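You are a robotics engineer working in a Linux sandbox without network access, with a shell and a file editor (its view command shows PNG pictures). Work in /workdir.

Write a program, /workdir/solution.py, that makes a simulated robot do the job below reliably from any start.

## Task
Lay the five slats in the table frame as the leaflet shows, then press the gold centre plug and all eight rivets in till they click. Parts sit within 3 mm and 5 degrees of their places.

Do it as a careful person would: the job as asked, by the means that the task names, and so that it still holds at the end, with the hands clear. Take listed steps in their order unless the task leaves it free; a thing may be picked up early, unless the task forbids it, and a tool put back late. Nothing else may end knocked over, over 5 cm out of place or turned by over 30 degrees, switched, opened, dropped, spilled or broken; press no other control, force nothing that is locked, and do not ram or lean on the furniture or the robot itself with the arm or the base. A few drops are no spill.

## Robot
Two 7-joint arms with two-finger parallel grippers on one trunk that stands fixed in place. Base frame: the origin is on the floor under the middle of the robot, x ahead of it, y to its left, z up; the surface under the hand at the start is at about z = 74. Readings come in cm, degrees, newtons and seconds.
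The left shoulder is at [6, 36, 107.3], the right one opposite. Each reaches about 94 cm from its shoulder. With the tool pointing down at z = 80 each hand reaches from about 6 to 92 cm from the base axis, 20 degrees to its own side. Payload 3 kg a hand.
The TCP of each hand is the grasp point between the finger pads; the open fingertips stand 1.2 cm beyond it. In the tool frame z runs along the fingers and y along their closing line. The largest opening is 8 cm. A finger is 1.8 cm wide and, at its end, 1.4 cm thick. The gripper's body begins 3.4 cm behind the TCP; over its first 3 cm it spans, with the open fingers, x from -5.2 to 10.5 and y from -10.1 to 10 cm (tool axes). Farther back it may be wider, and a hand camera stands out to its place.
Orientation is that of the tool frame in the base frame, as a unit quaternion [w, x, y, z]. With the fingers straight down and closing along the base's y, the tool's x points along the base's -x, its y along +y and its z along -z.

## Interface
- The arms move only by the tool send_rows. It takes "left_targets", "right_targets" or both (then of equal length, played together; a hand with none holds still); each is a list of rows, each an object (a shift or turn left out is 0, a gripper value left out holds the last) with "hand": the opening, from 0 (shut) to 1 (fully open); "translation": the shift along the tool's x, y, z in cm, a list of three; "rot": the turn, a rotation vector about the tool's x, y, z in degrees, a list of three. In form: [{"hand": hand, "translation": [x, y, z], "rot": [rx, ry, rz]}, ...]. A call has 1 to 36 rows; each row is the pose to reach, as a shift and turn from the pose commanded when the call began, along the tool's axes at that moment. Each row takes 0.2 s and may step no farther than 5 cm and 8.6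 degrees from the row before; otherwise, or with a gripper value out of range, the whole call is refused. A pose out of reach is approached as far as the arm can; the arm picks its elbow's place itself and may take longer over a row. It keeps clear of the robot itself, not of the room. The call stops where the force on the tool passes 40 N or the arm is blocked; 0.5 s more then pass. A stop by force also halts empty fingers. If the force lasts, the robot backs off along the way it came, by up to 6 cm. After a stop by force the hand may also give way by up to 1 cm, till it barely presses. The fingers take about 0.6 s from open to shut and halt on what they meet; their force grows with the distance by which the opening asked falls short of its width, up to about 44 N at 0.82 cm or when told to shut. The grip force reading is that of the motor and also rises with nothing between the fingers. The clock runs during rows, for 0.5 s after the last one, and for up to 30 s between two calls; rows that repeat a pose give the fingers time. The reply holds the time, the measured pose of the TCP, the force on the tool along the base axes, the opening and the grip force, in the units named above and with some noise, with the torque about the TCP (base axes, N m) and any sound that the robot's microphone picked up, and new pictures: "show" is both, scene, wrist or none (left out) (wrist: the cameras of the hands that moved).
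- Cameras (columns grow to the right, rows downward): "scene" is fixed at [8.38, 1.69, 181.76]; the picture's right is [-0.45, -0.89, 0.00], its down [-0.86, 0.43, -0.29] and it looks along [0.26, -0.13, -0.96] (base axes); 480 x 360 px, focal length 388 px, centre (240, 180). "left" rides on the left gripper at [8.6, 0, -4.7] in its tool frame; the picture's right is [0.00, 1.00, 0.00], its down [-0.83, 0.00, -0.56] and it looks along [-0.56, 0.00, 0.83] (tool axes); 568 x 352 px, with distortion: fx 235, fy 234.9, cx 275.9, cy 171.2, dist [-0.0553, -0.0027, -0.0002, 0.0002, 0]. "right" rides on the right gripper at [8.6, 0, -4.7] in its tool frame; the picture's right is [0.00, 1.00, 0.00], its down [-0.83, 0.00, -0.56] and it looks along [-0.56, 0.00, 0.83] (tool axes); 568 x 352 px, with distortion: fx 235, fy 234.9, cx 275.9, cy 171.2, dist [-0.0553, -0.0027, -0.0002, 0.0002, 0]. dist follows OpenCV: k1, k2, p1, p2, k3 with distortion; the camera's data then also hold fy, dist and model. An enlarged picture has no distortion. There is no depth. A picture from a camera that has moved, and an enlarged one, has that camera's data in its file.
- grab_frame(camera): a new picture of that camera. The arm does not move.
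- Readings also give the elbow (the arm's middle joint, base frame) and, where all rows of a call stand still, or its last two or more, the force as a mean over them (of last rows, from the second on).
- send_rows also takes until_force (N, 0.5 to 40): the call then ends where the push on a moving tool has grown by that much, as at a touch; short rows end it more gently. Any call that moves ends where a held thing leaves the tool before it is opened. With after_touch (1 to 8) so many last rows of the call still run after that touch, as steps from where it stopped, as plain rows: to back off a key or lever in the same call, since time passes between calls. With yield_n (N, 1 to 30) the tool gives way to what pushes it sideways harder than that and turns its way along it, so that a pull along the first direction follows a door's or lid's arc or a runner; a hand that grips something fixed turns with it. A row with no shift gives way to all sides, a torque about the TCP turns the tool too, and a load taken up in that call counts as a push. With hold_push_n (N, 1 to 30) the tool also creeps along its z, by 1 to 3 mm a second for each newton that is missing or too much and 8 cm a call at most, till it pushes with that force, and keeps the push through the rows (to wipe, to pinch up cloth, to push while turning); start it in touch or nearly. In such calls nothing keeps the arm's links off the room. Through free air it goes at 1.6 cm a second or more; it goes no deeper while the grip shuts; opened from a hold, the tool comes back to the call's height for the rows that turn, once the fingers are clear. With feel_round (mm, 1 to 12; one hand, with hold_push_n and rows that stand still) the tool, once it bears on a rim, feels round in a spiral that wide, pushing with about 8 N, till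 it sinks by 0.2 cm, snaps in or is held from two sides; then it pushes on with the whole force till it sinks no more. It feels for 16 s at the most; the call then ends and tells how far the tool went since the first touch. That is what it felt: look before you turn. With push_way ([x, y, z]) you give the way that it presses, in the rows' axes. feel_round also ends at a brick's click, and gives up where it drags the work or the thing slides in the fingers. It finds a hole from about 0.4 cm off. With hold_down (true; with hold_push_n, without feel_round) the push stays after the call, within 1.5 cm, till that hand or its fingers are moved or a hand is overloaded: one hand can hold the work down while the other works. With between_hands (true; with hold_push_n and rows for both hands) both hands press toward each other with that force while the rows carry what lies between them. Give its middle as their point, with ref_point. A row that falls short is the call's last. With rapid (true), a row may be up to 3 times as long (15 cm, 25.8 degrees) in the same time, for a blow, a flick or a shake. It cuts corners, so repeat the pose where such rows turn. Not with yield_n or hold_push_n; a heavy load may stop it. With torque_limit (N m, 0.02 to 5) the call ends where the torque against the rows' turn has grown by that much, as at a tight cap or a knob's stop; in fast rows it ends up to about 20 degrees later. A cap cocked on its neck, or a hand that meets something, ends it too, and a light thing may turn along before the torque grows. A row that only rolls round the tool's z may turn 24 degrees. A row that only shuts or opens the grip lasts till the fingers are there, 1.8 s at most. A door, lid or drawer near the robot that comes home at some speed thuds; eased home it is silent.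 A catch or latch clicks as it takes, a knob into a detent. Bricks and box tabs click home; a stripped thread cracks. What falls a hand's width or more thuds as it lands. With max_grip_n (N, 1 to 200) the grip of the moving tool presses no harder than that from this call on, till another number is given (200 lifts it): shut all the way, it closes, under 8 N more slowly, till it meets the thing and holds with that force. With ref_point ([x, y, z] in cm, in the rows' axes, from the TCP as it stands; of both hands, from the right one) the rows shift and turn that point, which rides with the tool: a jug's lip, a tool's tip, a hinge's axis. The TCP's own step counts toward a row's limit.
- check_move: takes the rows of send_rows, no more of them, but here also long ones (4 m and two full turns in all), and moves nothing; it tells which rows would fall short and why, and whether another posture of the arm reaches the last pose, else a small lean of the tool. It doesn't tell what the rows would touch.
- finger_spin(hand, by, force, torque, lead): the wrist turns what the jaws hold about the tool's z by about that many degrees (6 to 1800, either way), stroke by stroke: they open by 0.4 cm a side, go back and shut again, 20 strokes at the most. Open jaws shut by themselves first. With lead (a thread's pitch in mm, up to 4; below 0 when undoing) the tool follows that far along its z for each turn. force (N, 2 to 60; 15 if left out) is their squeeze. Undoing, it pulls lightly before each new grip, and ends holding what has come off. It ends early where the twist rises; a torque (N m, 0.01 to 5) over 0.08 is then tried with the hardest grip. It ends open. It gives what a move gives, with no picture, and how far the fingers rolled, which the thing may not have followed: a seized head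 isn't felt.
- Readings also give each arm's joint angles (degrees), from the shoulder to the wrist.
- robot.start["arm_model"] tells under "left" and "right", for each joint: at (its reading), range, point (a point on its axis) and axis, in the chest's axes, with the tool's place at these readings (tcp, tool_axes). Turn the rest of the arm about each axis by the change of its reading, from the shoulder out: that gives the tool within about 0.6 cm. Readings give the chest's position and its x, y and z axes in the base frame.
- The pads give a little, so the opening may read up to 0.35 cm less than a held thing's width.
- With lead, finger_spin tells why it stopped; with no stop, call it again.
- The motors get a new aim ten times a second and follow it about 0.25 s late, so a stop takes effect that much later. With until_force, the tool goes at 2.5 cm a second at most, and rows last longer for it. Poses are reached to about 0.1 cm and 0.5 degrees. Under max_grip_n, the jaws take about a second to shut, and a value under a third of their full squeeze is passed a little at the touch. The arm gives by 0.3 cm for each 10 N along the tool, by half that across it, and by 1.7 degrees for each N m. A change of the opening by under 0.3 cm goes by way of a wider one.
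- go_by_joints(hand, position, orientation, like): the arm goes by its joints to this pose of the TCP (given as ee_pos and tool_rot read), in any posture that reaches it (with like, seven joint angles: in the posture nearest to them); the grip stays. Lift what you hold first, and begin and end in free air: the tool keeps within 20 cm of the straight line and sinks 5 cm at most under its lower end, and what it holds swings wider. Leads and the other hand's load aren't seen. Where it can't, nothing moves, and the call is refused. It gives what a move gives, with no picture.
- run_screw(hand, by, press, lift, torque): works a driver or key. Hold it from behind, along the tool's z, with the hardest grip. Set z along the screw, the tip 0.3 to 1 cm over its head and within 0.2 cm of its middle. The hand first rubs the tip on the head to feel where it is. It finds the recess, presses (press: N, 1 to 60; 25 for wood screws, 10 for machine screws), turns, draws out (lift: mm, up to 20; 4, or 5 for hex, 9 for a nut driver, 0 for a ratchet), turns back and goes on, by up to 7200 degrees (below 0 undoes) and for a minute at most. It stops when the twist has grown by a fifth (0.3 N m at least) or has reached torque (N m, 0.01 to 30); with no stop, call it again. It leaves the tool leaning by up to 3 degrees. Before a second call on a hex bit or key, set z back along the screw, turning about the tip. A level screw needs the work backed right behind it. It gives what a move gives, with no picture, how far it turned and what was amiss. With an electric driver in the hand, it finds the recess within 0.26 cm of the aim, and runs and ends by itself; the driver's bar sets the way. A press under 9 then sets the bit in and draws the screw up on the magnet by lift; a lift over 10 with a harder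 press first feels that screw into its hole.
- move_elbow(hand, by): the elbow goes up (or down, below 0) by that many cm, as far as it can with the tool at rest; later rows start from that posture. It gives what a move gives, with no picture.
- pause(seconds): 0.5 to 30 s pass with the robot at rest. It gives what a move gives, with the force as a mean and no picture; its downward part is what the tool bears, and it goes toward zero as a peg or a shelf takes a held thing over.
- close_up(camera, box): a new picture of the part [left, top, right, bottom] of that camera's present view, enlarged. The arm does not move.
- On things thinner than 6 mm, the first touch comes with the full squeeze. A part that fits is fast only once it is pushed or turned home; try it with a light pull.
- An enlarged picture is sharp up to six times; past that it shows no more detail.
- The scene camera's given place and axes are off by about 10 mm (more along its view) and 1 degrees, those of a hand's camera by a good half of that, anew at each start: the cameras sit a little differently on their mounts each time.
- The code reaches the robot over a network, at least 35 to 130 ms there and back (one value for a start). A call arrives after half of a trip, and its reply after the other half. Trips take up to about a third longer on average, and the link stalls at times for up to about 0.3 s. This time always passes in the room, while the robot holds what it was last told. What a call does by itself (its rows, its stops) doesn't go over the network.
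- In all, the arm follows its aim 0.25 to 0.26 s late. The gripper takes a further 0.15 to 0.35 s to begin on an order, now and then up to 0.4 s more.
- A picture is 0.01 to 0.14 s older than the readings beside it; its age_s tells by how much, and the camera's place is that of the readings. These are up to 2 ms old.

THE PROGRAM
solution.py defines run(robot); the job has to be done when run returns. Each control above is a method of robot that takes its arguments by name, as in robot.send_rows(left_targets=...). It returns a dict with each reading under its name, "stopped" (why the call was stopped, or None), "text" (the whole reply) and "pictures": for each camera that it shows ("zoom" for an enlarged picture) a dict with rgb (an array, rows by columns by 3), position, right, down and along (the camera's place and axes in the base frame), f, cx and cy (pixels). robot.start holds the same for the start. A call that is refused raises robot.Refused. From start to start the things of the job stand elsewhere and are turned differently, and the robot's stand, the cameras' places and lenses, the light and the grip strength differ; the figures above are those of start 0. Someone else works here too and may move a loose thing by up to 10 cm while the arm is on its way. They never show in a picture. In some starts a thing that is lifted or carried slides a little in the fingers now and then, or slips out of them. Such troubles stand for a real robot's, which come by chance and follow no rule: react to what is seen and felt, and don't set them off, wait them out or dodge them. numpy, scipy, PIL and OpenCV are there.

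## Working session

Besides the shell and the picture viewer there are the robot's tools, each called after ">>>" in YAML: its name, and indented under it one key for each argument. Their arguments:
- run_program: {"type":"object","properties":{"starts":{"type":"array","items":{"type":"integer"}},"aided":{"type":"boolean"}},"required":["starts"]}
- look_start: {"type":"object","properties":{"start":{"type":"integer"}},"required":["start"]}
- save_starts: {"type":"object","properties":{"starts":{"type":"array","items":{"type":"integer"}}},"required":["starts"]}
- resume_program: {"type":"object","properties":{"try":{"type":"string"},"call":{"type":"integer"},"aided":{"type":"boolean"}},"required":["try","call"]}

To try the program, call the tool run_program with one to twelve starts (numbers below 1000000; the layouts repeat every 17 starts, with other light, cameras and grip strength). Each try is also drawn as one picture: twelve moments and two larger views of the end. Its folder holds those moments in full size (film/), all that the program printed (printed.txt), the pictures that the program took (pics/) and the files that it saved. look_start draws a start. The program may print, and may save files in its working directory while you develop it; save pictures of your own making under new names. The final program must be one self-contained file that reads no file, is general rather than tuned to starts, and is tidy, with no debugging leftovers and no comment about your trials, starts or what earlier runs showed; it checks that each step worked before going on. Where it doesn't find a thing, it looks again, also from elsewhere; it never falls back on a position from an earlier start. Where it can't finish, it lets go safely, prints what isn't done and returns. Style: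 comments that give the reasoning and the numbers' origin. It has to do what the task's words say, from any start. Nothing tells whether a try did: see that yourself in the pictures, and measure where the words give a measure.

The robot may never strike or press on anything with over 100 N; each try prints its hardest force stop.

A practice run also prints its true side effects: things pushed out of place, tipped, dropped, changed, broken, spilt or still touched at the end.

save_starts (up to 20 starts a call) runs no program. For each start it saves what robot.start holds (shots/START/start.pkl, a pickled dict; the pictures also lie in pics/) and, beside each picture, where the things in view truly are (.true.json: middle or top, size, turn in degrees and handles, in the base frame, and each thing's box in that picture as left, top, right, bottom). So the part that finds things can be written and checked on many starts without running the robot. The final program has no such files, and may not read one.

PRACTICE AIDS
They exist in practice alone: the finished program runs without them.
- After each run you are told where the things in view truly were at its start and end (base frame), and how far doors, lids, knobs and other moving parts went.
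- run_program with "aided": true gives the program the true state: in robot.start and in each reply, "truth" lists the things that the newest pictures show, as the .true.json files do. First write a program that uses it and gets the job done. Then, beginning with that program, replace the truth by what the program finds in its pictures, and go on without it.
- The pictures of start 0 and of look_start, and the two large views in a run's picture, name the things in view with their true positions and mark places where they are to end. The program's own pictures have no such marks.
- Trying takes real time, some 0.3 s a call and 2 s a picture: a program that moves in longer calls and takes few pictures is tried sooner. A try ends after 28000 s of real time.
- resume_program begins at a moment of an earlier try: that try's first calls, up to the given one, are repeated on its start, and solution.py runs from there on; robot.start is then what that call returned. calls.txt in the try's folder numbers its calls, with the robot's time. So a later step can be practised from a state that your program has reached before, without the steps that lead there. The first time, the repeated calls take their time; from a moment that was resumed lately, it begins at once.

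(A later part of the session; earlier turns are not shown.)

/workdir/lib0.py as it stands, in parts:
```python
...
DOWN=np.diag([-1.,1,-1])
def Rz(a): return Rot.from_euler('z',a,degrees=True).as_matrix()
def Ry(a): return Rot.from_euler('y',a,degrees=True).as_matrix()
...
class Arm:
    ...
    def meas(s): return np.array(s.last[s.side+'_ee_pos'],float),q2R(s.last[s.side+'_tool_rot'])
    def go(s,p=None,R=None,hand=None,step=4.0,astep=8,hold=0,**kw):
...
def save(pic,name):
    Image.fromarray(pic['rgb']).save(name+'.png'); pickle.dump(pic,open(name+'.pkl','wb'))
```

```bash
cd /workdir; ls runs/002_start15 runs/002_start15/*/; head -c 5000 runs/002_start15/printed.txt; cat runs/002_start15/calls.txt
```

```text
runs/002_start15:
calls.txt
film
film.png
leaf.pkl
leaf.png
leaf1.pkl
leaf1.png
leaf2.pkl
leaf2.png
leaf3.pkl
leaf3.png
leaf4.pkl
leaf4.png
pics
printed.txt
side.pkl
side.png
sidez.pkl
sidez.png
solution.py
top.pkl
top.png
topz0.pkl
topz0.png
topz1.pkl
topz1.png
topz2.pkl
topz2.png
topz3.pkl
topz3.png
topz4.pkl
topz4.png
topz5.pkl
topz5.png

runs/002_start15/film/:
00_0s.png
01_0s.png
02_5s.png
03_5s.png
04_5s.png
05_5s.png
06_9s.png
07_9s.png
08_9s.png
09_9s.png
10_10s.png
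11_10s.png

runs/002_start15/pics/:
000_left.json
000_left.png
000_right.json
000_right.png
000_scene.json
000_scene.png
001_zoom.json
001_zoom.png
002_zoom.json
002_zoom.png
003_zoom.json
003_zoom.png
004_zoom.json
004_zoom.png
005_zoom.json
005_zoom.png
007_left.json
007_left.png
007_scene.json
007_scene.png
008_zoom.json
008_zoom.png
009_zoom.json
009_zoom.png
010_zoom.json
010_zoom.png
011_zoom.json
011_zoom.png
012_zoom.json
012_zoom.png
013_zoom.json
013_zoom.png
014_left.json
014_left.png
014_scene.json
014_scene.png
015_zoom.json
015_zoom.png
[{'name': 'long teak slat', 'centre': [46.0, 17.2, 75.8], 'size': [4.0, 28.2, 1.4], 'yaw': -90.0, 'tilt': 0, 'foot_top_z': [75.1, 76.5]}, {'name': 'middling teak slat', 'centre': [46.0, 24.2, 75.8], 'size': [4.0, 27.3, 1.4], 'yaw': 90.0, 'tilt': 0, 'foot_top_z': [75.1, 76.5]}, {'name': 'middling teak slat', 'centre': [46.0, -23.2, 75.8], 'size': [4.0, 27.3, 1.4], 'yaw': -90.0, 'tilt': 0, 'foot_top_z': [75.1, 76.5]}, {'name': 'short teak slat', 'centre': [46.0, 31.2, 75.8], 'size': [4.0, 21.7, 1.4], 'yaw': 90.0, 'tilt': 0, 'foot_top_z': [75.1, 76.5]}, {'name': 'short teak slat', 'centre': [46.0, -30.2, 75.8], 'size': [4.0, 21.7, 1.4], 'yaw': -90.0, 'tilt': 0, 'foot_top_z': [75.1, 76.5]}, {'name': 'black push rivet', 'centre': [48.6, 43.0, 75.5], 'size': [1.4, 1.4, 3.0], 'yaw': -159.0, 'tilt': 0, 'foot_top_z': [74.0, 77.0]}, {'name': 'black push rivet', 'centre': [32.2, 34.0, 76.6], 'size': [1.4, 1.4, 3.0], 'yaw': -83.0, 'tilt': 0, 'foot_top_z': [75.1, 78.1]}, {'name': 'black push rivet', 'centre': [33.3, 41.5, 75.5], 'size': [1.4, 1.4, 3.0], 'yaw': 142.0, 'tilt': 0, 'foot_top_z': [74.0, 77.0]}, {'name': 'black push rivet', 'centre': [44.2, 45.1, 75.5], 'size': [1.4, 1.4, 3.0], 'yaw': -27.0, 'tilt': 0, 'foot_top_z': [74.0, 77.0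]}, {'name': 'black push rivet', 'centre': [39.4, -47.4, 75.5], 'size': [1.4, 1.4, 3.0], 'yaw': 93.0, 'tilt': 0, 'foot_top_z': [74.0, 77.0]}, {'name': 'black push rivet', 'centre': [42.8, -43.9, 76.6], 'size': [1.4, 1.4, 3.0], 'yaw': 67.0, 'tilt': 0, 'foot_top_z': [75.1, 78.1]}, {'name': 'black push rivet', 'centre': [36.0, -46.4, 75.2], 'size': [1.4, 1.4, 3.0], 'yaw': 7.0, 'tilt': 47, 'foot_top_z': [73.5, 76.9]}, {'name': 'black push rivet', 'centre': [62.4, -23.8, 76.6], 'size': [1.4, 1.4, 3.0], 'yaw': -73.0, 'tilt': 0, 'foot_top_z': [75.1, 78.1]}, {'name': 'gold centre plug', 'centre': [61.7, -34.7, 76.6], 'size': [2.8, 2.8, 3.0], 'yaw': 86.0, 'tilt': 0, 'foot_top_z': [75.1, 78.1]}, {'name': 'side table frame', 'centre': [46.0, -3.0, 77.1], 'size': [30.0, 30.0, 4.0], 'yaw': -90.0, 'tilt': 0, 'foot_top_z': [75.1, 79.1]}, {'name': 'table job board', 'centre': [46.0, -3.0, 75.7], 'size': [86.0, 34.0, 3.4], 'yaw': -90.0, 'tilt': 0, 'foot_top_z': [74.0, 77.4]}]
2.25 times; it has an f, cx and cy of its own {'position': array([  8.06,  -9.88, 182.37]), 'right': array([ 0.2807, -0.9598,  0.    ]), 'down': array([-0.8871, -0.2595, -0.3817]), 'along': array([ 0.3663,  0.1071, -0.9243]), 'f': 985.0, 'cx': 99.4, 'cy': 405.0, 'age_s': 0.025} (360, 480, 3)
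t: 5.0
left_ee_pos: [46.04, -2.92, 100.1]
left_tool_rot: [-0.291, 0.0, 0.957, 0.001]
left_wrist_force: [0.1, 0.1, -0.6]
left_moment: [0.0, 0.0, -0.03]
left_finger_gap: 8.02
left_grip_force: 0.1
left_joint angles: [24.9, 22.5, 14.1, 98.3, 15.3, 87.1, 34.7]
left_elbow: [22.53, 25.98, 133.2]
right_ee_pos: [50.08, -40.04, 110.02]
right_tool_rot: [0.0, 0.0, 1.0, 0.0]
right_wrist_force: [-0.6, 0.9, -0.6]
right_moment: [0.02, 0.0, 0.0]
right_finger_gap: 8.0
right_grip_force: 0.1
right_joint angles: [-0.5, -19.5, -4.3, 135.0, -1.6, 64.5, -3.9]
right_elbow: [3.12, -36.34, 139.8]
left joints allow a turn about the tool's z of: [290.0, -90.0]
chest position: [-0.01, -0.01, 107.3]
chest axes: [[1.0, 0.0, 0.0], [0.0, 1.0, 0.0], [0.0, 0.0, 1.0]]
[130, 20, 420, 330] {'position': array([ 41.47,  -2.98, 108.84]), 'right': array([2.3e-03, 1.0e+00, 9.0e-04]), 'down': array([ 1.    , -0.0023,  0.0051]), 'along': array([ 5.1e-03,  9.0e-04, -1.0e+00]), 'f': 251.9, 'cx': 285.1, 'cy': 170.7, 'age_s': 0.043} (351, 568, 3) None
[200, 90, 350, 250] {'position': array([ 41.46,  -2.98, 108.84]), 'right': array([2.4e-03, 1.0e+00, 9.0e-04]), 'down': array([ 1.    , -0.0024,  0.0051]), 'along': array([ 5.1e-03,  9.0e-04, -1.0e+00]), 'f': 508.6, 'cx': 286.0, 'cy': 178.0, 'age_s': 0.036} (351, 568, 3) None
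[0, 0, 284, 352] {'position': array([ 41.46,  -2.99, 108.84]), 'right': array([2.4e-03, 1.0e+00, 9.0e-04]), 'down': array([ 1.    , -0.0024,  0.0051]), 'along': array([ 5.1e-03,  9.0e-04, -1.0e+00]), 'f': 190.7, 'cx': 372.1, 'cy': 168.8, 'age_s': 0.025} (351, 568, 3) None
[284, 0, 568, 352] {'position': array([ 41.46,  -2.99, 108.84]), 'right': array([2.4e-03, 1.0e+00, 9.0e-04]), 'down': array([ 1.    , -0.0024,  0.0051]), 'along': array([ 5.1e-03,  9.0e-04, -1.0e+00]), 'f': 180.1, 'cx': 216.6, 'cy': 167.3, 'age_s': 0.028} (351, 568, 3) None
[240, 140, 310, 200] {'position': array([ 41.46,  -2.98, 108.84]), 'right': array([2.4e-03, 1.0e+00, 9.0e-04]), 'down': array([ 1.    , -0.0025,  0.0052]), 'along': array([ 5.2e-03,  9.0e-04, -1.0e+00]), 'f': 1371.2, 'cx': 289.2, 'cy': 182.6, 'age_s': 0.031} (351, 568, 3) None
[0, 100, 568, 200] {'position': array([ 41.46,  -2.99, 108.84]), 'right': array([2.4e-03, 1.0e+00, 9.0e-04]), 'down': array([ 1.    , -0.0024,  0.0052]), 'along': array([ 5.2e-03,  9.0e-04, -1.0e+00]), 'f': 206.1, 'cx': 272.9, 'cy': 196.9, 'age_s': 0.034} (351, 568, 3) None
dict_keys(['stopped', 'text', '1.46 times; it has an f, cx and cy of its own', 'truth', 'pict1 0.1 s close_up
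2 0.3 s close_up
3 0.5 s close_up
4 0.7 s close_up
5 1.0 s close_up
6 2.5 s send_rows
7 5.0 s send_rows
8 5.3 s close_up
9 5.6 s close_up
10 5.9 s close_up
11 6.1 s close_up
12 6.4 s close_up
13 6.7 s close_up
14 9.2 s send_rows
15 9.5 s close_up
```

```bash
cd /workdir; cat > mont.py <<'EOF'
import sys
from PIL import Image
out=sys.argv[1]; cols=int(sys.argv[2]); fs=sys.argv[3:]
ims=[Image.open(f).convert('RGB') for f in fs]
w=max(i.width for i in ims);h=max(i.height for i in ims)
rows=(len(ims)+cols-1)//cols
M=Image.new('RGB',(w*cols,h*rows))
for k,i in enumerate(ims): M.paste(i,((k%cols)*w,(k//cols)*h))
M.save(out)
EOF
cd runs/002_start15; python3 ../../mont.py ../../my/a.png 2 leaf1.png leaf2.png leaf3.png leaf4.png;  python3 ../../mont.py ../../my/b.png 2 top.png topz0.png topz1.png topz4.png side.png sidez.png
```

```text
(no output)
```

View /workdir/my/a.png

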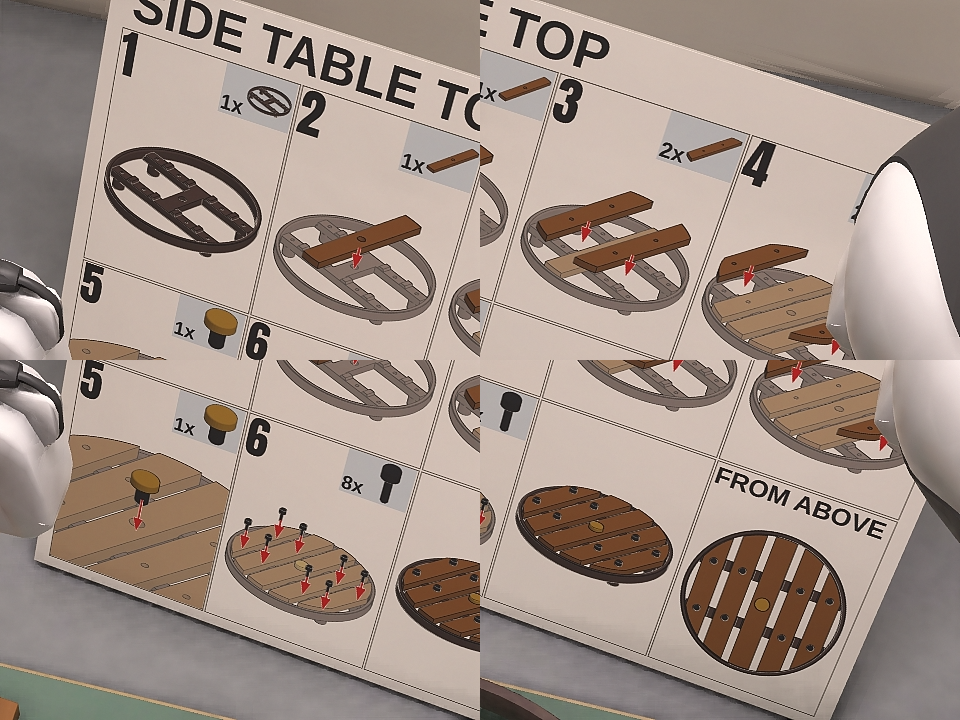

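View /workdir/my/b.png

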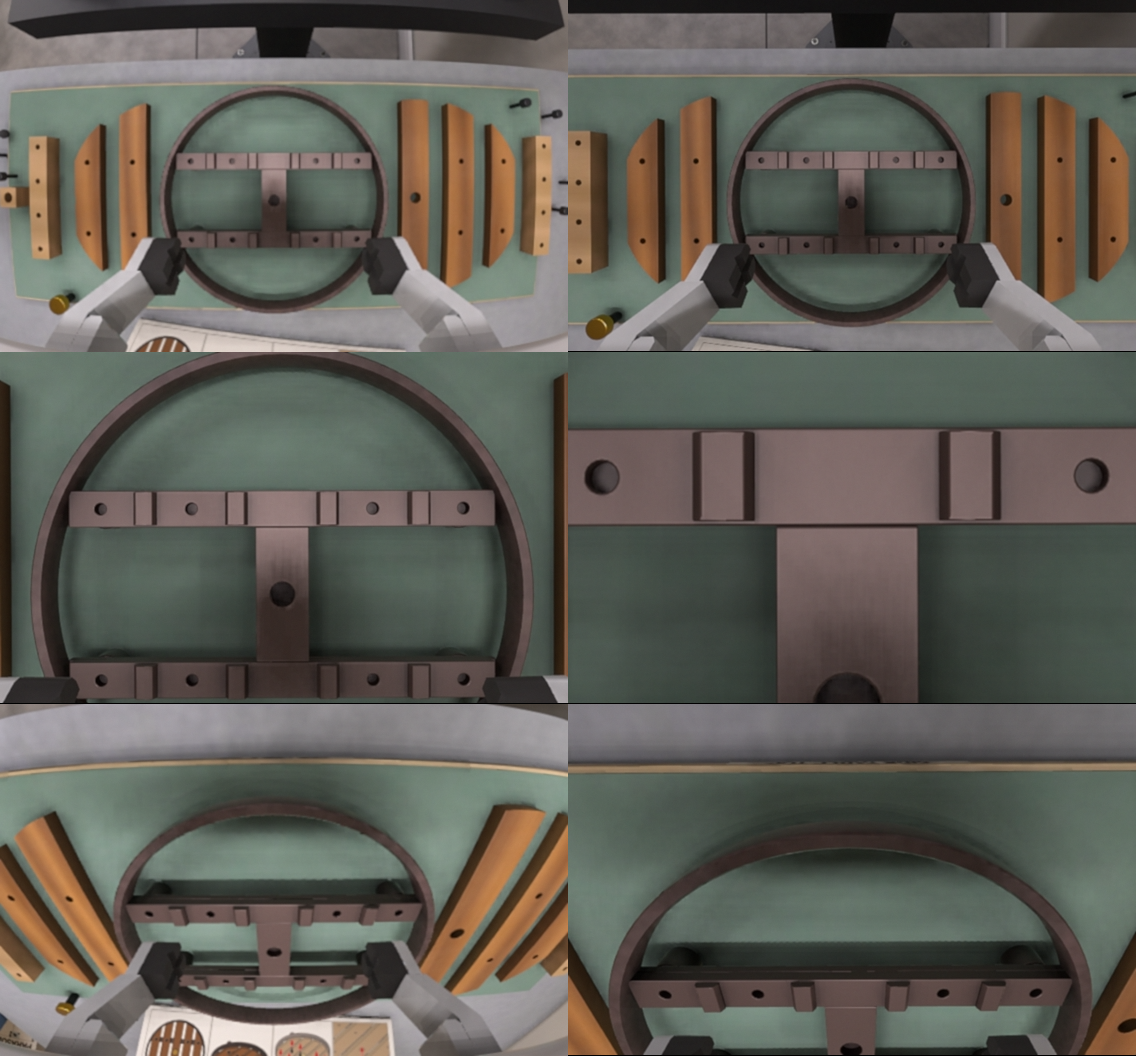

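View /workdir/runs/002_start15/film.png

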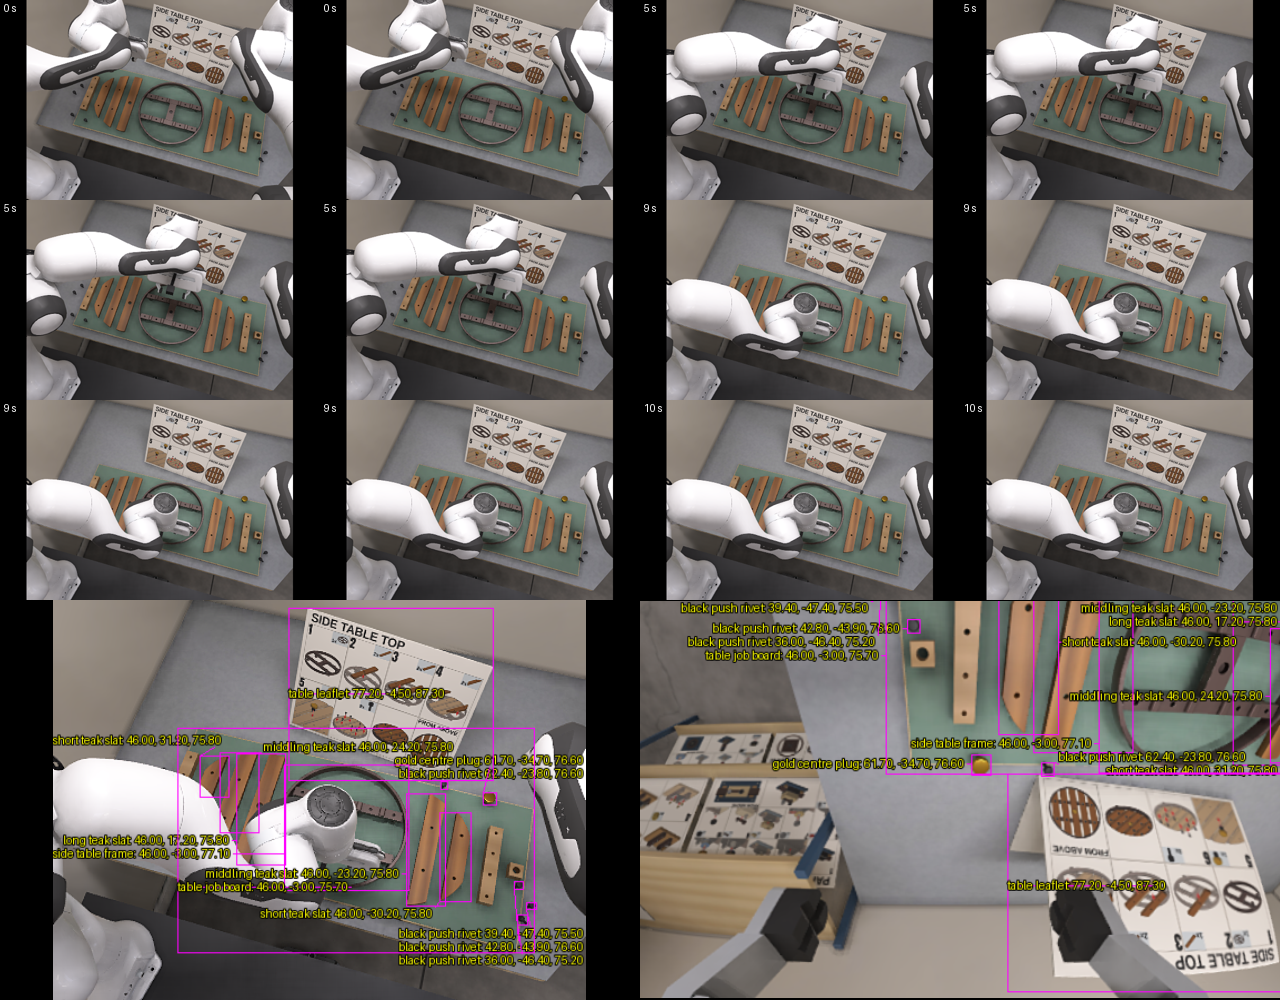

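```bash
cd /workdir; cat >> lib0.py <<'EOF'
CAMP=np.array([8.6,0,-4.7]); CAMA=np.array([-0.5616,0,0.8274])
def look_pose(target,dist,R):
    return np.array(target,float)-R@(CAMP+CAMA*dist)
def proj(pic,P):
    d=np.atleast_2d(P)-pic['position']; z=d@pic['along']
    return np.c_[pic['cx']+pic['f']*(d@pic['right'])/z, pic['cy']+pic['f']*(d@pic['down'])/z]
def zoom(arm,name,k=2.0,c=(275.9,171.2)):
    w,h=284/k,176/k
    r=arm.r.close_up(camera=arm.side,box=[c[0]-w,c[1]-h,c[0]+w,c[1]+h]); z=r['pictures']['zoom']
    z['tcp'],z['R']=arm.meas(); save(z,name); return z
EOF
cat lib0.py > solution.py; cat >> solution.py <<'EOF'
def run(robot):
    L=Arm(robot,'left');R=Arm(robot,'right')
    R.go([50,-45,110])
    F=np.array([46,-3,77.7])
    n=0
    for yaw,tilt,d,off in [(0,34,24,(0,0,0)),(0,0,22,(0,0,0)),(-45,10,22,(0,0,0)),(45,10,22,(0,0,0)),(-90,0,22,(0,0,0)),(0,34,18,(0,7,0)),(0,34,18,(0,-7,0)),(-90,-20,18,(0,0,0)),(0,-20,18,(0,0,0))]:
        Rm=Rz(yaw)@Ry(tilt)@DOWN
        p=look_pose(F+off,d,Rm); print(p)
        L.go(p,Rm,hold=3); zoom(L,'fr%d'%n,1.5); n+=1
    # slats from above
    for i,y in enumerate([17.2,24.2,31.2]):
        Rm=Rz(-90)@Ry(34)@DOWN
        L.go(look_pose([46,y,76.5],26,Rm),Rm,hold=3); zoom(L,'sl%d'%i,1.9)
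    Rm=Rz(0)@Ry(-15)@DOWN
    L.go([40,30,95],Rm)
    L.go(look_pose([32.2,34,76.6],18,Rm),Rm,hold=3); zoom(L,'rv0',6)
    L.go(look_pose([46,24,76],28,Rm),Rm,hold=3); zoom(L,'slside',2)
    L.go([50,30,100],DOWN)
    R.go(look_pose([61.7,-34.7,76.6],18,Rm),Rm,hold=3); zoom(R,'pl0',5)
    R.go(look_pose([36,-46.4,75],20,Rm),Rm,hold=3); zoom(R,'rv1',3)
    Rm=Rz(0)@Ry(34)@DOWN
    R.go(look_pose([36,-46.4,75],20,Rm),Rm,hold=3); zoom(R,'rv2',3)
    R.go([50,-30,100],DOWN)
    # fingers seen by the other hand
    L.go([50,10,100],DOWN,hand=0.5,hold=3)
    Rm=Rz(90)@Ry(-40)@DOWN
    R.go(look_pose([50,10,100],26,Rm),Rm,hold=3); zoom(R,'fi0',3)
    L.go([50,10,100],Rz(-90)@DOWN,hold=3); zoom(R,'fi1',3);zoom(R,'fi2',6); zoom(R,'fi3',1)
    zoom(L,'fi4',3,(276,285))
    L.go(hand=0,hold=6);zoom(R,'fi5',6);zoom(L,'fi6',3,(276,285))
    print(L.last['text'])
EOF
```

```text
(no output)
```

>>> run_program:
  starts: [15]

```text
start 15: the program crashed; ended at 71 s after 45 calls; force stops 0; side effects: none; picture: runs/003_start15/film.png
truly, at the start (base frame, cm): long teak slat middle [46.0, 17.2, 75.8], turned -90.0 degrees; middling teak slat middle [46.0, 24.2, 75.8], turned 90.0 degrees; middling teak slat middle [46.0, -23.2, 75.8], turned -90.0 degrees; short teak slat middle [46.0, 31.2, 75.8], turned 90.0 degrees; short teak slat middle [46.0, -30.2, 75.8], turned -90.0 degrees; black push rivet middle [48.6, 43.0, 75.5], turned -159.0 degrees; black push rivet middle [32.2, 34.0, 76.6], turned -83.0 degrees; black push rivet middle [33.3, 41.5, 75.5], turned 142.0 degrees; black push rivet middle [44.2, 45.1, 75.5], turned -27.0 degrees; black push rivet middle [39.4, -47.4, 75.5], turned 93.0 degrees; black push rivet middle [42.8, -43.9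, 76.6], turned 67.0 degrees; black push rivet middle [36.0, -46.4, 75.2], turned 7.0 degrees; black push rivet middle [62.4, -23.8, 76.6], turned -73.0 degrees; gold centre plug middle [61.7, -34.7, 76.6], turned 86.0 degrees; side table frame middle [46.0, -3.0, 77.1], turned -90.0 degrees; table job board middle [46.0, -3.0, 75.7], turned -90.0 degrees
truly, at the end (base frame, cm): long teak slat middle [46.0, 17.2, 75.8], turned -90.0 degrees; middling teak slat middle [46.0, 24.2, 75.8], turned 90.0 degrees; middling teak slat middle [46.0, -23.2, 75.8], turned -90.0 degrees; short teak slat middle [46.0, 31.2, 75.8], turned 90.0 degrees; short teak slat middle [46.0, -30.2, 75.8], turned -90.0 degrees; black push rivet middle [48.6, 43.0, 75.5], turned -159.0 degrees; black push rivet middle [32.2, 34.0, 76.6], turned -83.0 degrees; black push rivet middle [33.3, 41.5, 75.5], turned 142.0 degrees; black push rivet middle [44.2, 45.1, 75.5], turned -27.0 degrees; black push rivet middle [62.4, -23.8, 76.6], turned -73.0 degrees; gold centre plug middle [61.7, -34.7, 76.6], turned 86.0 degrees; side table frame middle [46.0, -3.0, 77.1], turned -90.0 degrees; table job board middle [46.0, -3.0, 75.7], turned -90.0 degrees; table leaflet middle [77.2, -4.5, 87.3], turned -97.0 degrees
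[50.43164546 -3.         92.99418657]
[42.2448 -3.     91.2028]
[45.04299216 -2.04299216 91.64974576]
[45.04299216 -3.95700784 91.64974576]
[46.      0.7552 91.2028]
[50.44911321  4.         86.99425604]
[ 50.44911321 -10.          86.99425604]
[46.          1.90408795 86.76243483]
[41.09591205 -3.         86.76243483]
STOP stopped in row 9 (left hand): the arm was blocked (forearm on something outside); the commanded pose is now the measured one
STOP stopped in row 2 (left hand): the arm was blocked (forearm on something outside); the commanded pose is now the measured one
Traceback (most recent call last):
  File "solution.py", line 66, in run
    L.go([50,10,100],Rz(-90)@DOWN,hold=3); zoom(R,'fi1',3);zoom(R,'fi2',6); zoom(R,'fi3',1)
                                                                            ~~~~^^^^^^^^^^^
  File "solution.py", line 37, in zoom
    r=arm.r.close_up(camera=arm.side,box=[c[0]-w,c[1]-h,c[0]+w,c[1]+h]); z=r['pictures']['zoom']
Refused: -8.100000000000023 is not a number from 0 to 568
```

```bash
cd /workdir/runs/003_start15; cat calls.txt | tr '\n' ';'; python3 ../../mont.py ../../my/a.png 3 fr?.png;  python3 ../../mont.py ../../my/b.png 3 sl0.png sl1.png sl2.png rv0.png slside.png pl0.png rv1.png rv2.png fi0.png fi1.png fi2.png
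```

```text
1 1.6 s send_rows;2 4.2 s send_rows;3 4.3 s close_up;4 6.7 s send_rows;5 6.8 s close_up;6 9.3 s send_rows;7 9.4 s close_up;8 13.2 s send_rows;9 13.2 s close_up;10 18.0 s send_rows;11 18.1 s close_up;12 21.8 s send_rows;13 21.9 s close_up;14 24.1 s send_rows;15 24.2 s close_up;16 28.2 s send_rows;17 28.3 s close_up;18 32.0 s send_rows;19 32.1 s close_up;20 36.1 s send_rows;21 36.2 s close_up;22 38.0 s send_rows;23 38.1 s close_up;24 39.9 s send_rows;25 39.9 s close_up;26 42.5 s send_rows;27 43.3 s send_rows;28 43.4 s close_up;29 48.3 s send_rows;30 48.3 s close_up;31 50.1 s send_rows;32 52.7 s send_rows;33 52.8 s close_up;34 55.3 s send_rows;35 55.3 s close_up;36 58.4 s send_rows;37 58.5 s close_up;38 60.5 s send_rows;39 62.6 s send_rows;40 66.4 s send_rows;41 66.5 s close_up;42 70.3 s send_rows;43 70.3 s close_up;44 70.6 s close_up;
```

View /workdir/my/a.png

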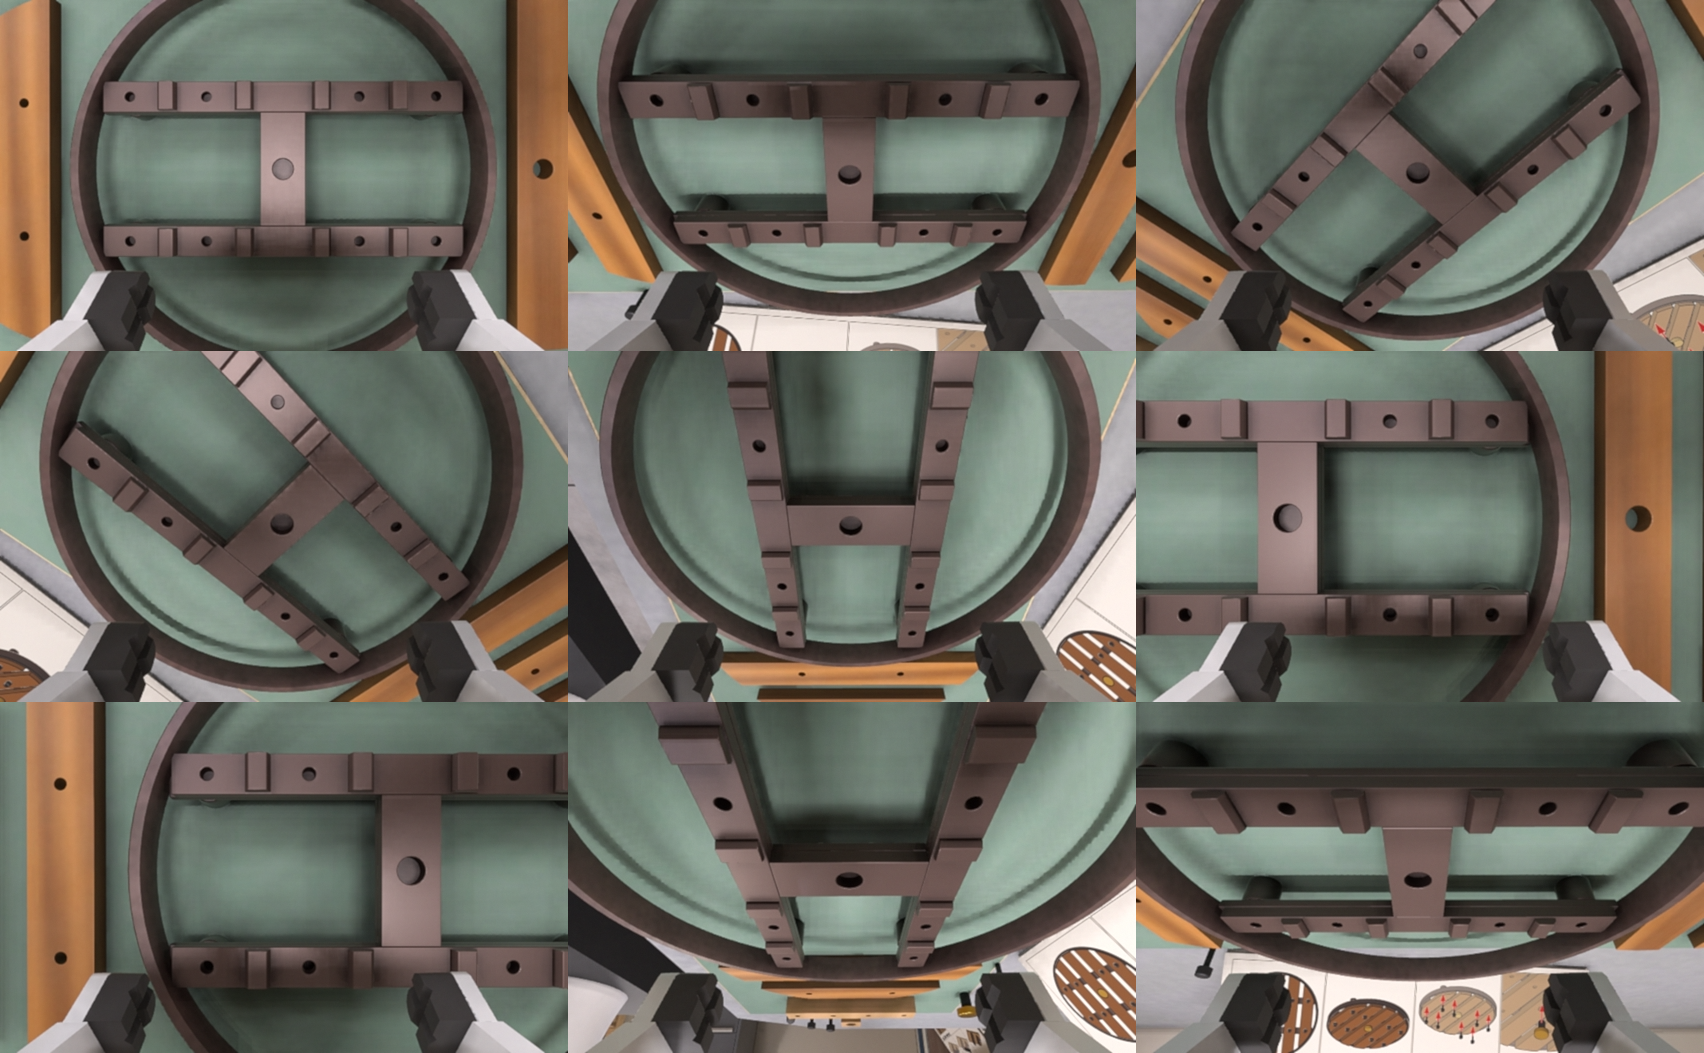

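View /workdir/my/b.png

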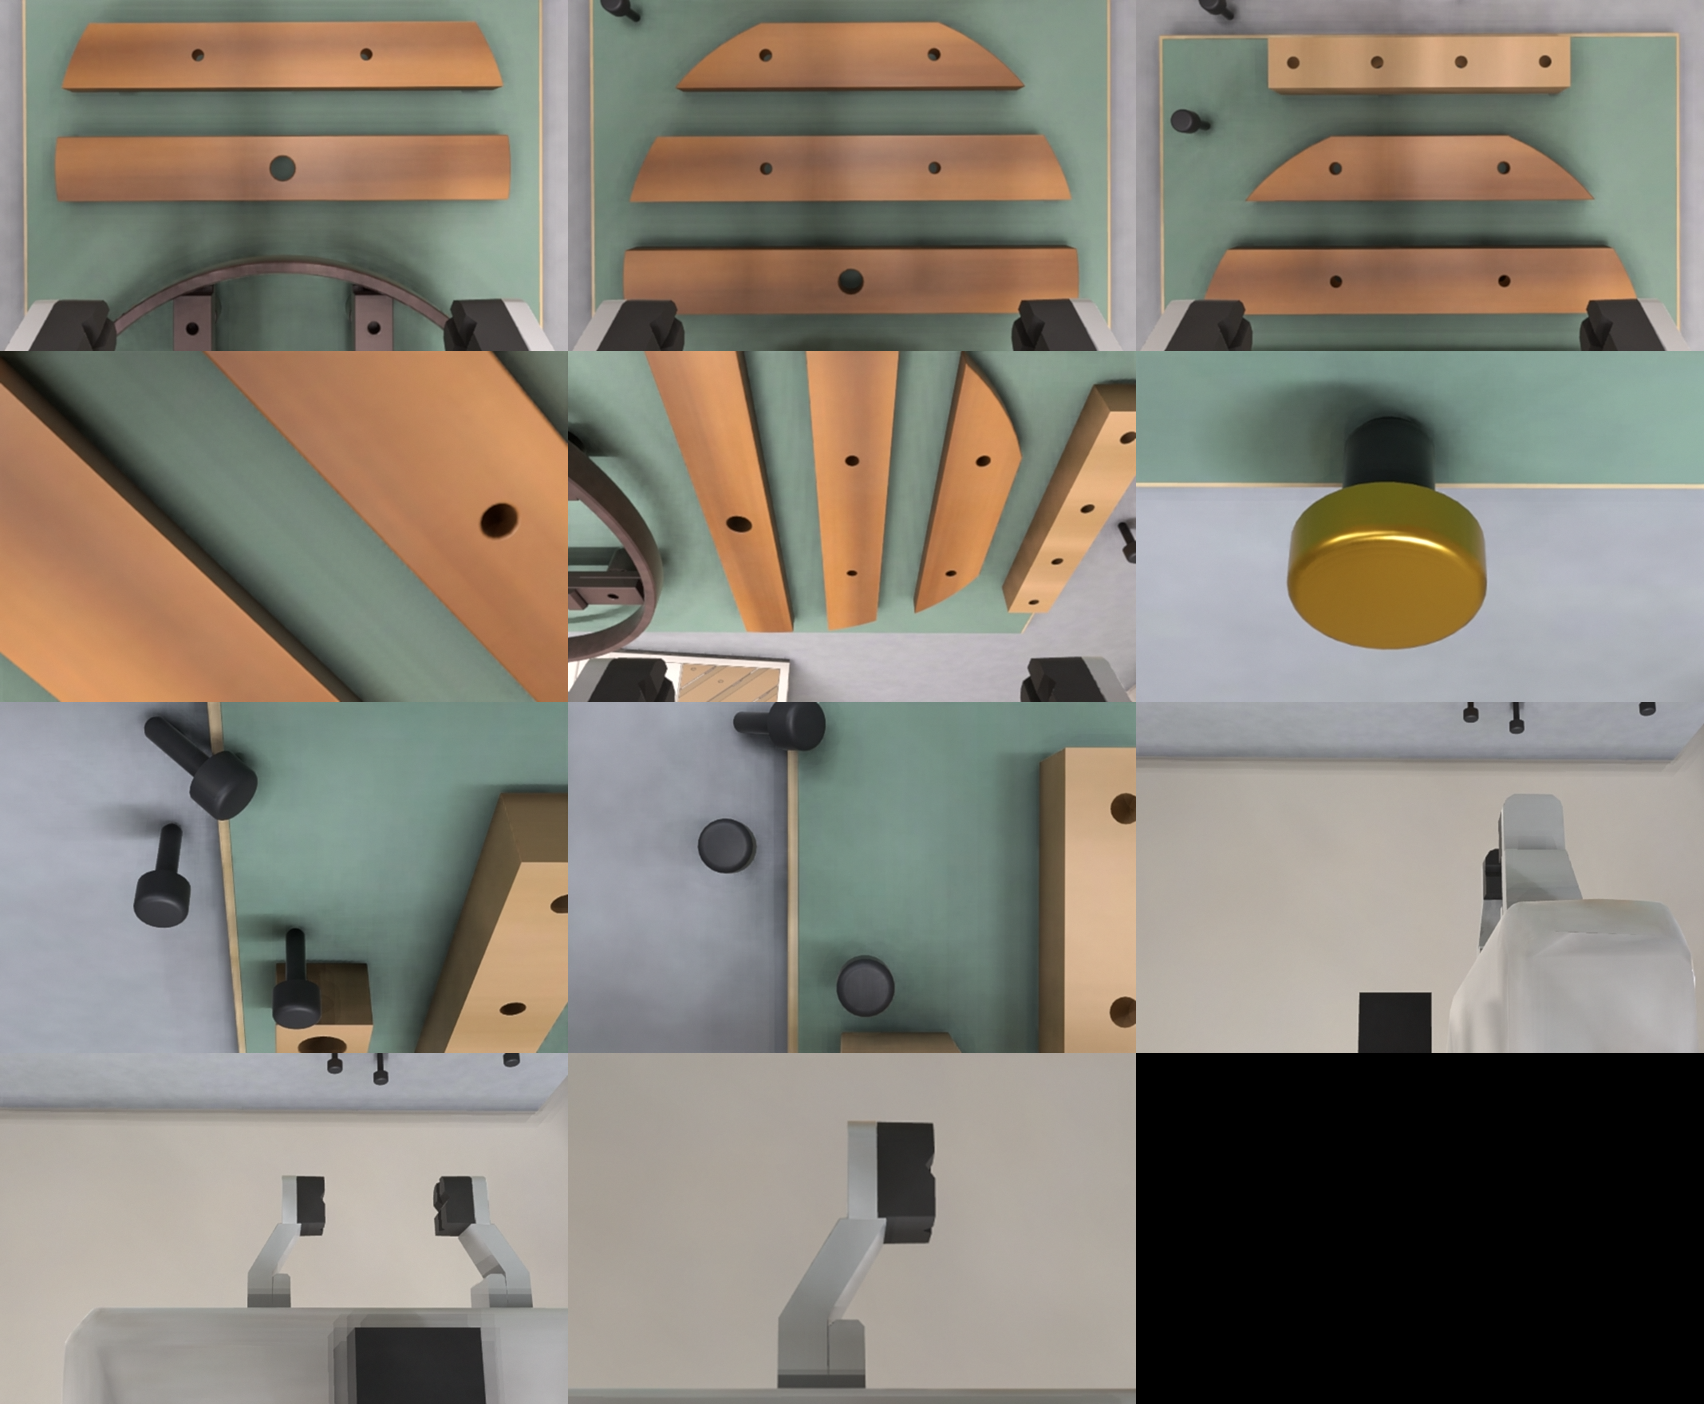

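View /workdir/runs/003_start15/film.png

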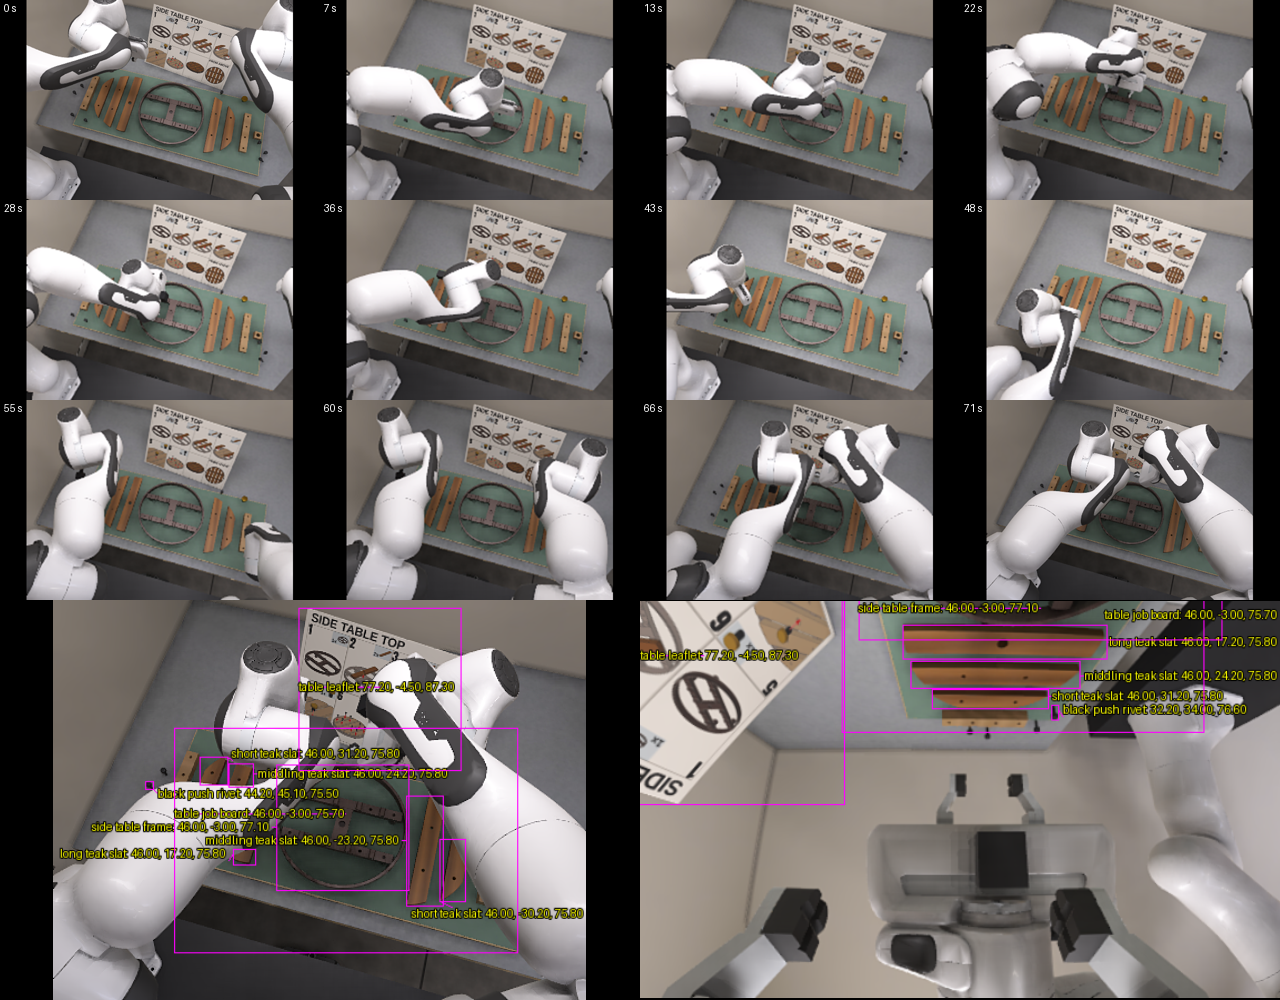

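```bash
cd /workdir; cat > geo1.py <<'EOF'
import pickle, numpy as np, cv2
from scipy.optimize import least_squares
from scipy.spatial.transform import Rotation as Rot
from scipy import ndimage as ndi
np.set_printoptions(precision=3,suppress=True,linewidth=160)
D='runs/003_start15/'
pics=[pickle.load(open(D+f'fr{i}.pkl','rb')) for i in range(9)]
for p in pics:
    R=p['R']; print(R.T@(p['position']-p['tcp']), R.T@p['along'], R.T@p['right'], p['f'],p['cx'],p['cy'], p['tcp'])
def proj(pic,P,x):
    A=np.c_[pic['right'],pic['down'],pic['along']]
    pos=pic['position']+A@x[:3]; A=A@Rot.from_rotvec(x[3:6]).as_matrix()
    d=(P-pos)@A; f=pic['f']*(1+x[6])
    return np.c_[pic['cx']+f*d[:,0]/d[:,2], pic['cy']+f*d[:,1]/d[:,2]]
t=np.linspace(0,2*np.pi,24,endpoint=False); C=np.c_[np.cos(t),np.sin(t),0*t]
def model(g):
    x0,y0,z0,a,b1,b2,r,rc=g
    H=[(0,0,rc)]+[(sx*a,sy*b,r) for sx in(-1,1) for sy in(-1,1) for b in(b1,b2)]
    P=np.vstack([np.array([x0+h[0],y0+h[1],z0])+C*h[2] for h in H]); N=np.vstack([C]*9)
    return P,N
x=np.r_[np.zeros(7),46,-3,77.7,5.2,5.5,11,0.37,0.78]
# coarse: centre hole darkness
obs=[]
for it,rng in enumerate([0,5,3,2,2]):
    obs=[]
    P,N=model(x[7:])
    for k,p in enumerate(pics):
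        g=cv2.GaussianBlur(p['rgb'].astype(np.float32).mean(2),(0,0),0.7)
        u=proj(p,P,x); n=proj(p,P+N*0.01,x)
        if it==0:
            if k==0: continue
            for h in range(9):
                c=u[h*24:h*24+24].mean(0); rad=np.linalg.norm(u[h*24:h*24+24]-c,axis=1).mean()
                if not(20<c[0]<548 and 20<c[1]<262): continue
                dog=cv2.GaussianBlur(np.log(g+10),(0,0),rad*0.6)-cv2.GaussianBlur(np.log(g+10),(0,0),rad*1.1)
                i,j=int(c[1]),int(c[0]); w=dog[i-14:i+15,j-14:j+15]; a,b=np.unravel_index(w.argmin(),w.shape)
                off=np.array([j-14+b,i-14+a])-c
                for m in range(24):
                    nn=n[h*24+m]-u[h*24+m]; nn/=np.linalg.norm(nn); obs.append((k,h*24+m,u[h*24+m]+off,nn))
            continue
        T=np.cross(N,[0,0,1.]); tt=proj(p,P+T*0.01,x)-u; nn=np.c_[tt[:,1],-tt[:,0]]; nn/=np.linalg.norm(nn,axis=1)[:,None]
        nn*=np.sign((nn*(n-u)).sum(1))[:,None]
        s=np.arange(-rng,rng+.01,.25)
        Q=u[:,None]+nn[:,None]*s[None,:,None]
        v=ndi.map_coordinates(g,[Q[...,1],Q[...,0]],order=3); d=np.gradient(v,axis=1)
        for m in range(len(P)):
            if not(10<u[m,0]<558 and 10<u[m,1]<268): continue
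            j=d[m].argmax()
            if j in(0,len(s)-1) or d[m,j]<1.0: continue
            sub=0.5*(d[m,j-1]-d[m,j+1])/(d[m,j-1]-2*d[m,j]+d[m,j+1])
            obs.append((k,m,u[m]+nn[m]*(s[j]+sub*.25),nn[m]))
    K=np.array([o[0] for o in obs]);M=np.array([o[1] for o in obs]);U=np.array([o[2] for o in obs]);NN=np.array([o[3] for o in obs])
    def res(x):
        P,N=model(x[7:]); uu=np.array([proj(p,P,x) for p in pics]); return np.r_[((uu[K,M]-U)*NN).sum(1), x[6]*FP]
    FP=1
    sol=least_squares(res,x,loss='soft_l1',f_scale=0.3); x=sol.x
    print(it,len(obs),np.median(abs(sol.fun)),x[:3],np.degrees(x[3:6]),x[6:])
J=sol.jac; print(np.sqrt(np.diag(np.linalg.inv(J.T@J)))*0.3)
P,N=model(x[7:]); uu=np.array([proj(p,P,x) for p in pics]); r=sol.fun[:-1]
for k in range(9):
    m=K==k; print(k,m.sum(),np.linalg.lstsq(NN[m],r[m],rcond=None)[0], np.median(abs(r[m])))
np.save('my/x003.npy',x)
EOF
python3 geo1.py
```

```text
[ 8.649 -0.068 -4.701] [-0.562 -0.001  0.827] [-0.002  1.    -0.   ] 330.6 284.1 175.3 [50.47 -2.97 92.98]
[ 8.67  -0.057 -4.79 ] [-0.562 -0.001  0.827] [-0.001  1.     0.001] 330.6 284.1 175.3 [42.28 -2.95 91.15]
[ 8.589 -0.118 -4.805] [-0.562 -0.002  0.827] [-0.002  1.     0.001] 330.6 284.1 175.3 [45.05 -1.98 91.65]
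[ 8.689  0.009 -4.723] [-0.563 -0.001  0.826] [-0.002  1.    -0.   ] 330.6 284.1 175.3 [45.03 -3.96 91.69]
[ 8.51  -0.078 -4.76 ] [-0.563 -0.     0.826] [-0.001  1.    -0.   ] 330.6 284.1 175.3 [45.94  0.77 91.22]
[ 8.656 -0.086 -4.708] [-0.561 -0.     0.828] [-0.001  1.    -0.001] 330.6 284.1 175.3 [50.43  4.01 87.02]
[ 8.643 -0.096 -4.705] [-0.561  0.     0.828] [-0.001  1.    -0.001] 330.6 284.1 175.3 [50.35 -9.95 87.07]
[ 8.482 -0.088 -4.746] [-0.563 -0.001  0.826] [-0.002  1.     0.   ] 330.6 284.1 175.3 [46.02  1.98 86.84]
[ 8.625 -0.097 -4.817] [-0.562 -0.002  0.827] [-0.001  1.     0.001] 330.6 284.1 175.3 [41.05 -2.96 86.8 ]
0 1200 0.4061459780635465 [ 0.162  0.516 -0.509] [ 0.186  0.003 -0.008] [ 0.    45.918 -3.096 78.578  5.204  5.481 10.971  0.367  0.777]
1 1545 0.2647515845846882 [ 0.119  0.411 -0.506] [0.009 0.09  0.048] [ 0.    45.898 -3.086 78.5    5.197  5.499 10.994  0.351  0.769]
2 1562 0.26506918343057917 [ 0.12   0.412 -0.496] [0.012 0.085 0.046] [-0.001 45.897 -3.086 78.501  5.196  5.5   10.994  0.353  0.77 ]
3 1561 0.2649389491222537 [ 0.12   0.412 -0.496] [0.013 0.085 0.046] [-0.001 45.897 -3.086 78.501  5.196  5.5   10.994  0.353  0.77 ]
4 1561 0.26491938604911325 [ 0.12   0.412 -0.496] [0.013 0.085 0.046] [-0.001 45.897 -3.086 78.501  5.196  5.5   10.994  0.353  0.77 ]
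[0.006 0.006 0.013 0.    0.    0.    0.001 0.002 0.002 0.003 0.002 0.002 0.003 0.001 0.002]
0 216 [-0.109 -0.084] 0.25417147824639674
1 216 [-0.047  0.08 ] 0.26809256494991507
2 167 [ 0.273 -0.069] 0.20870036659262597
3 163 [0.029 0.116] 0.1971605225532523
4 120 [0.02  0.235] 0.32985745651758647
5 149 [-0.126  0.079] 0.23299365433385794
6 147 [-0.077 -0.246] 0.30695902499487493
7 168 [-0.142 -0.192] 0.35834014106314727
8 215 [0.228 0.001] 0.29710037875961626
```

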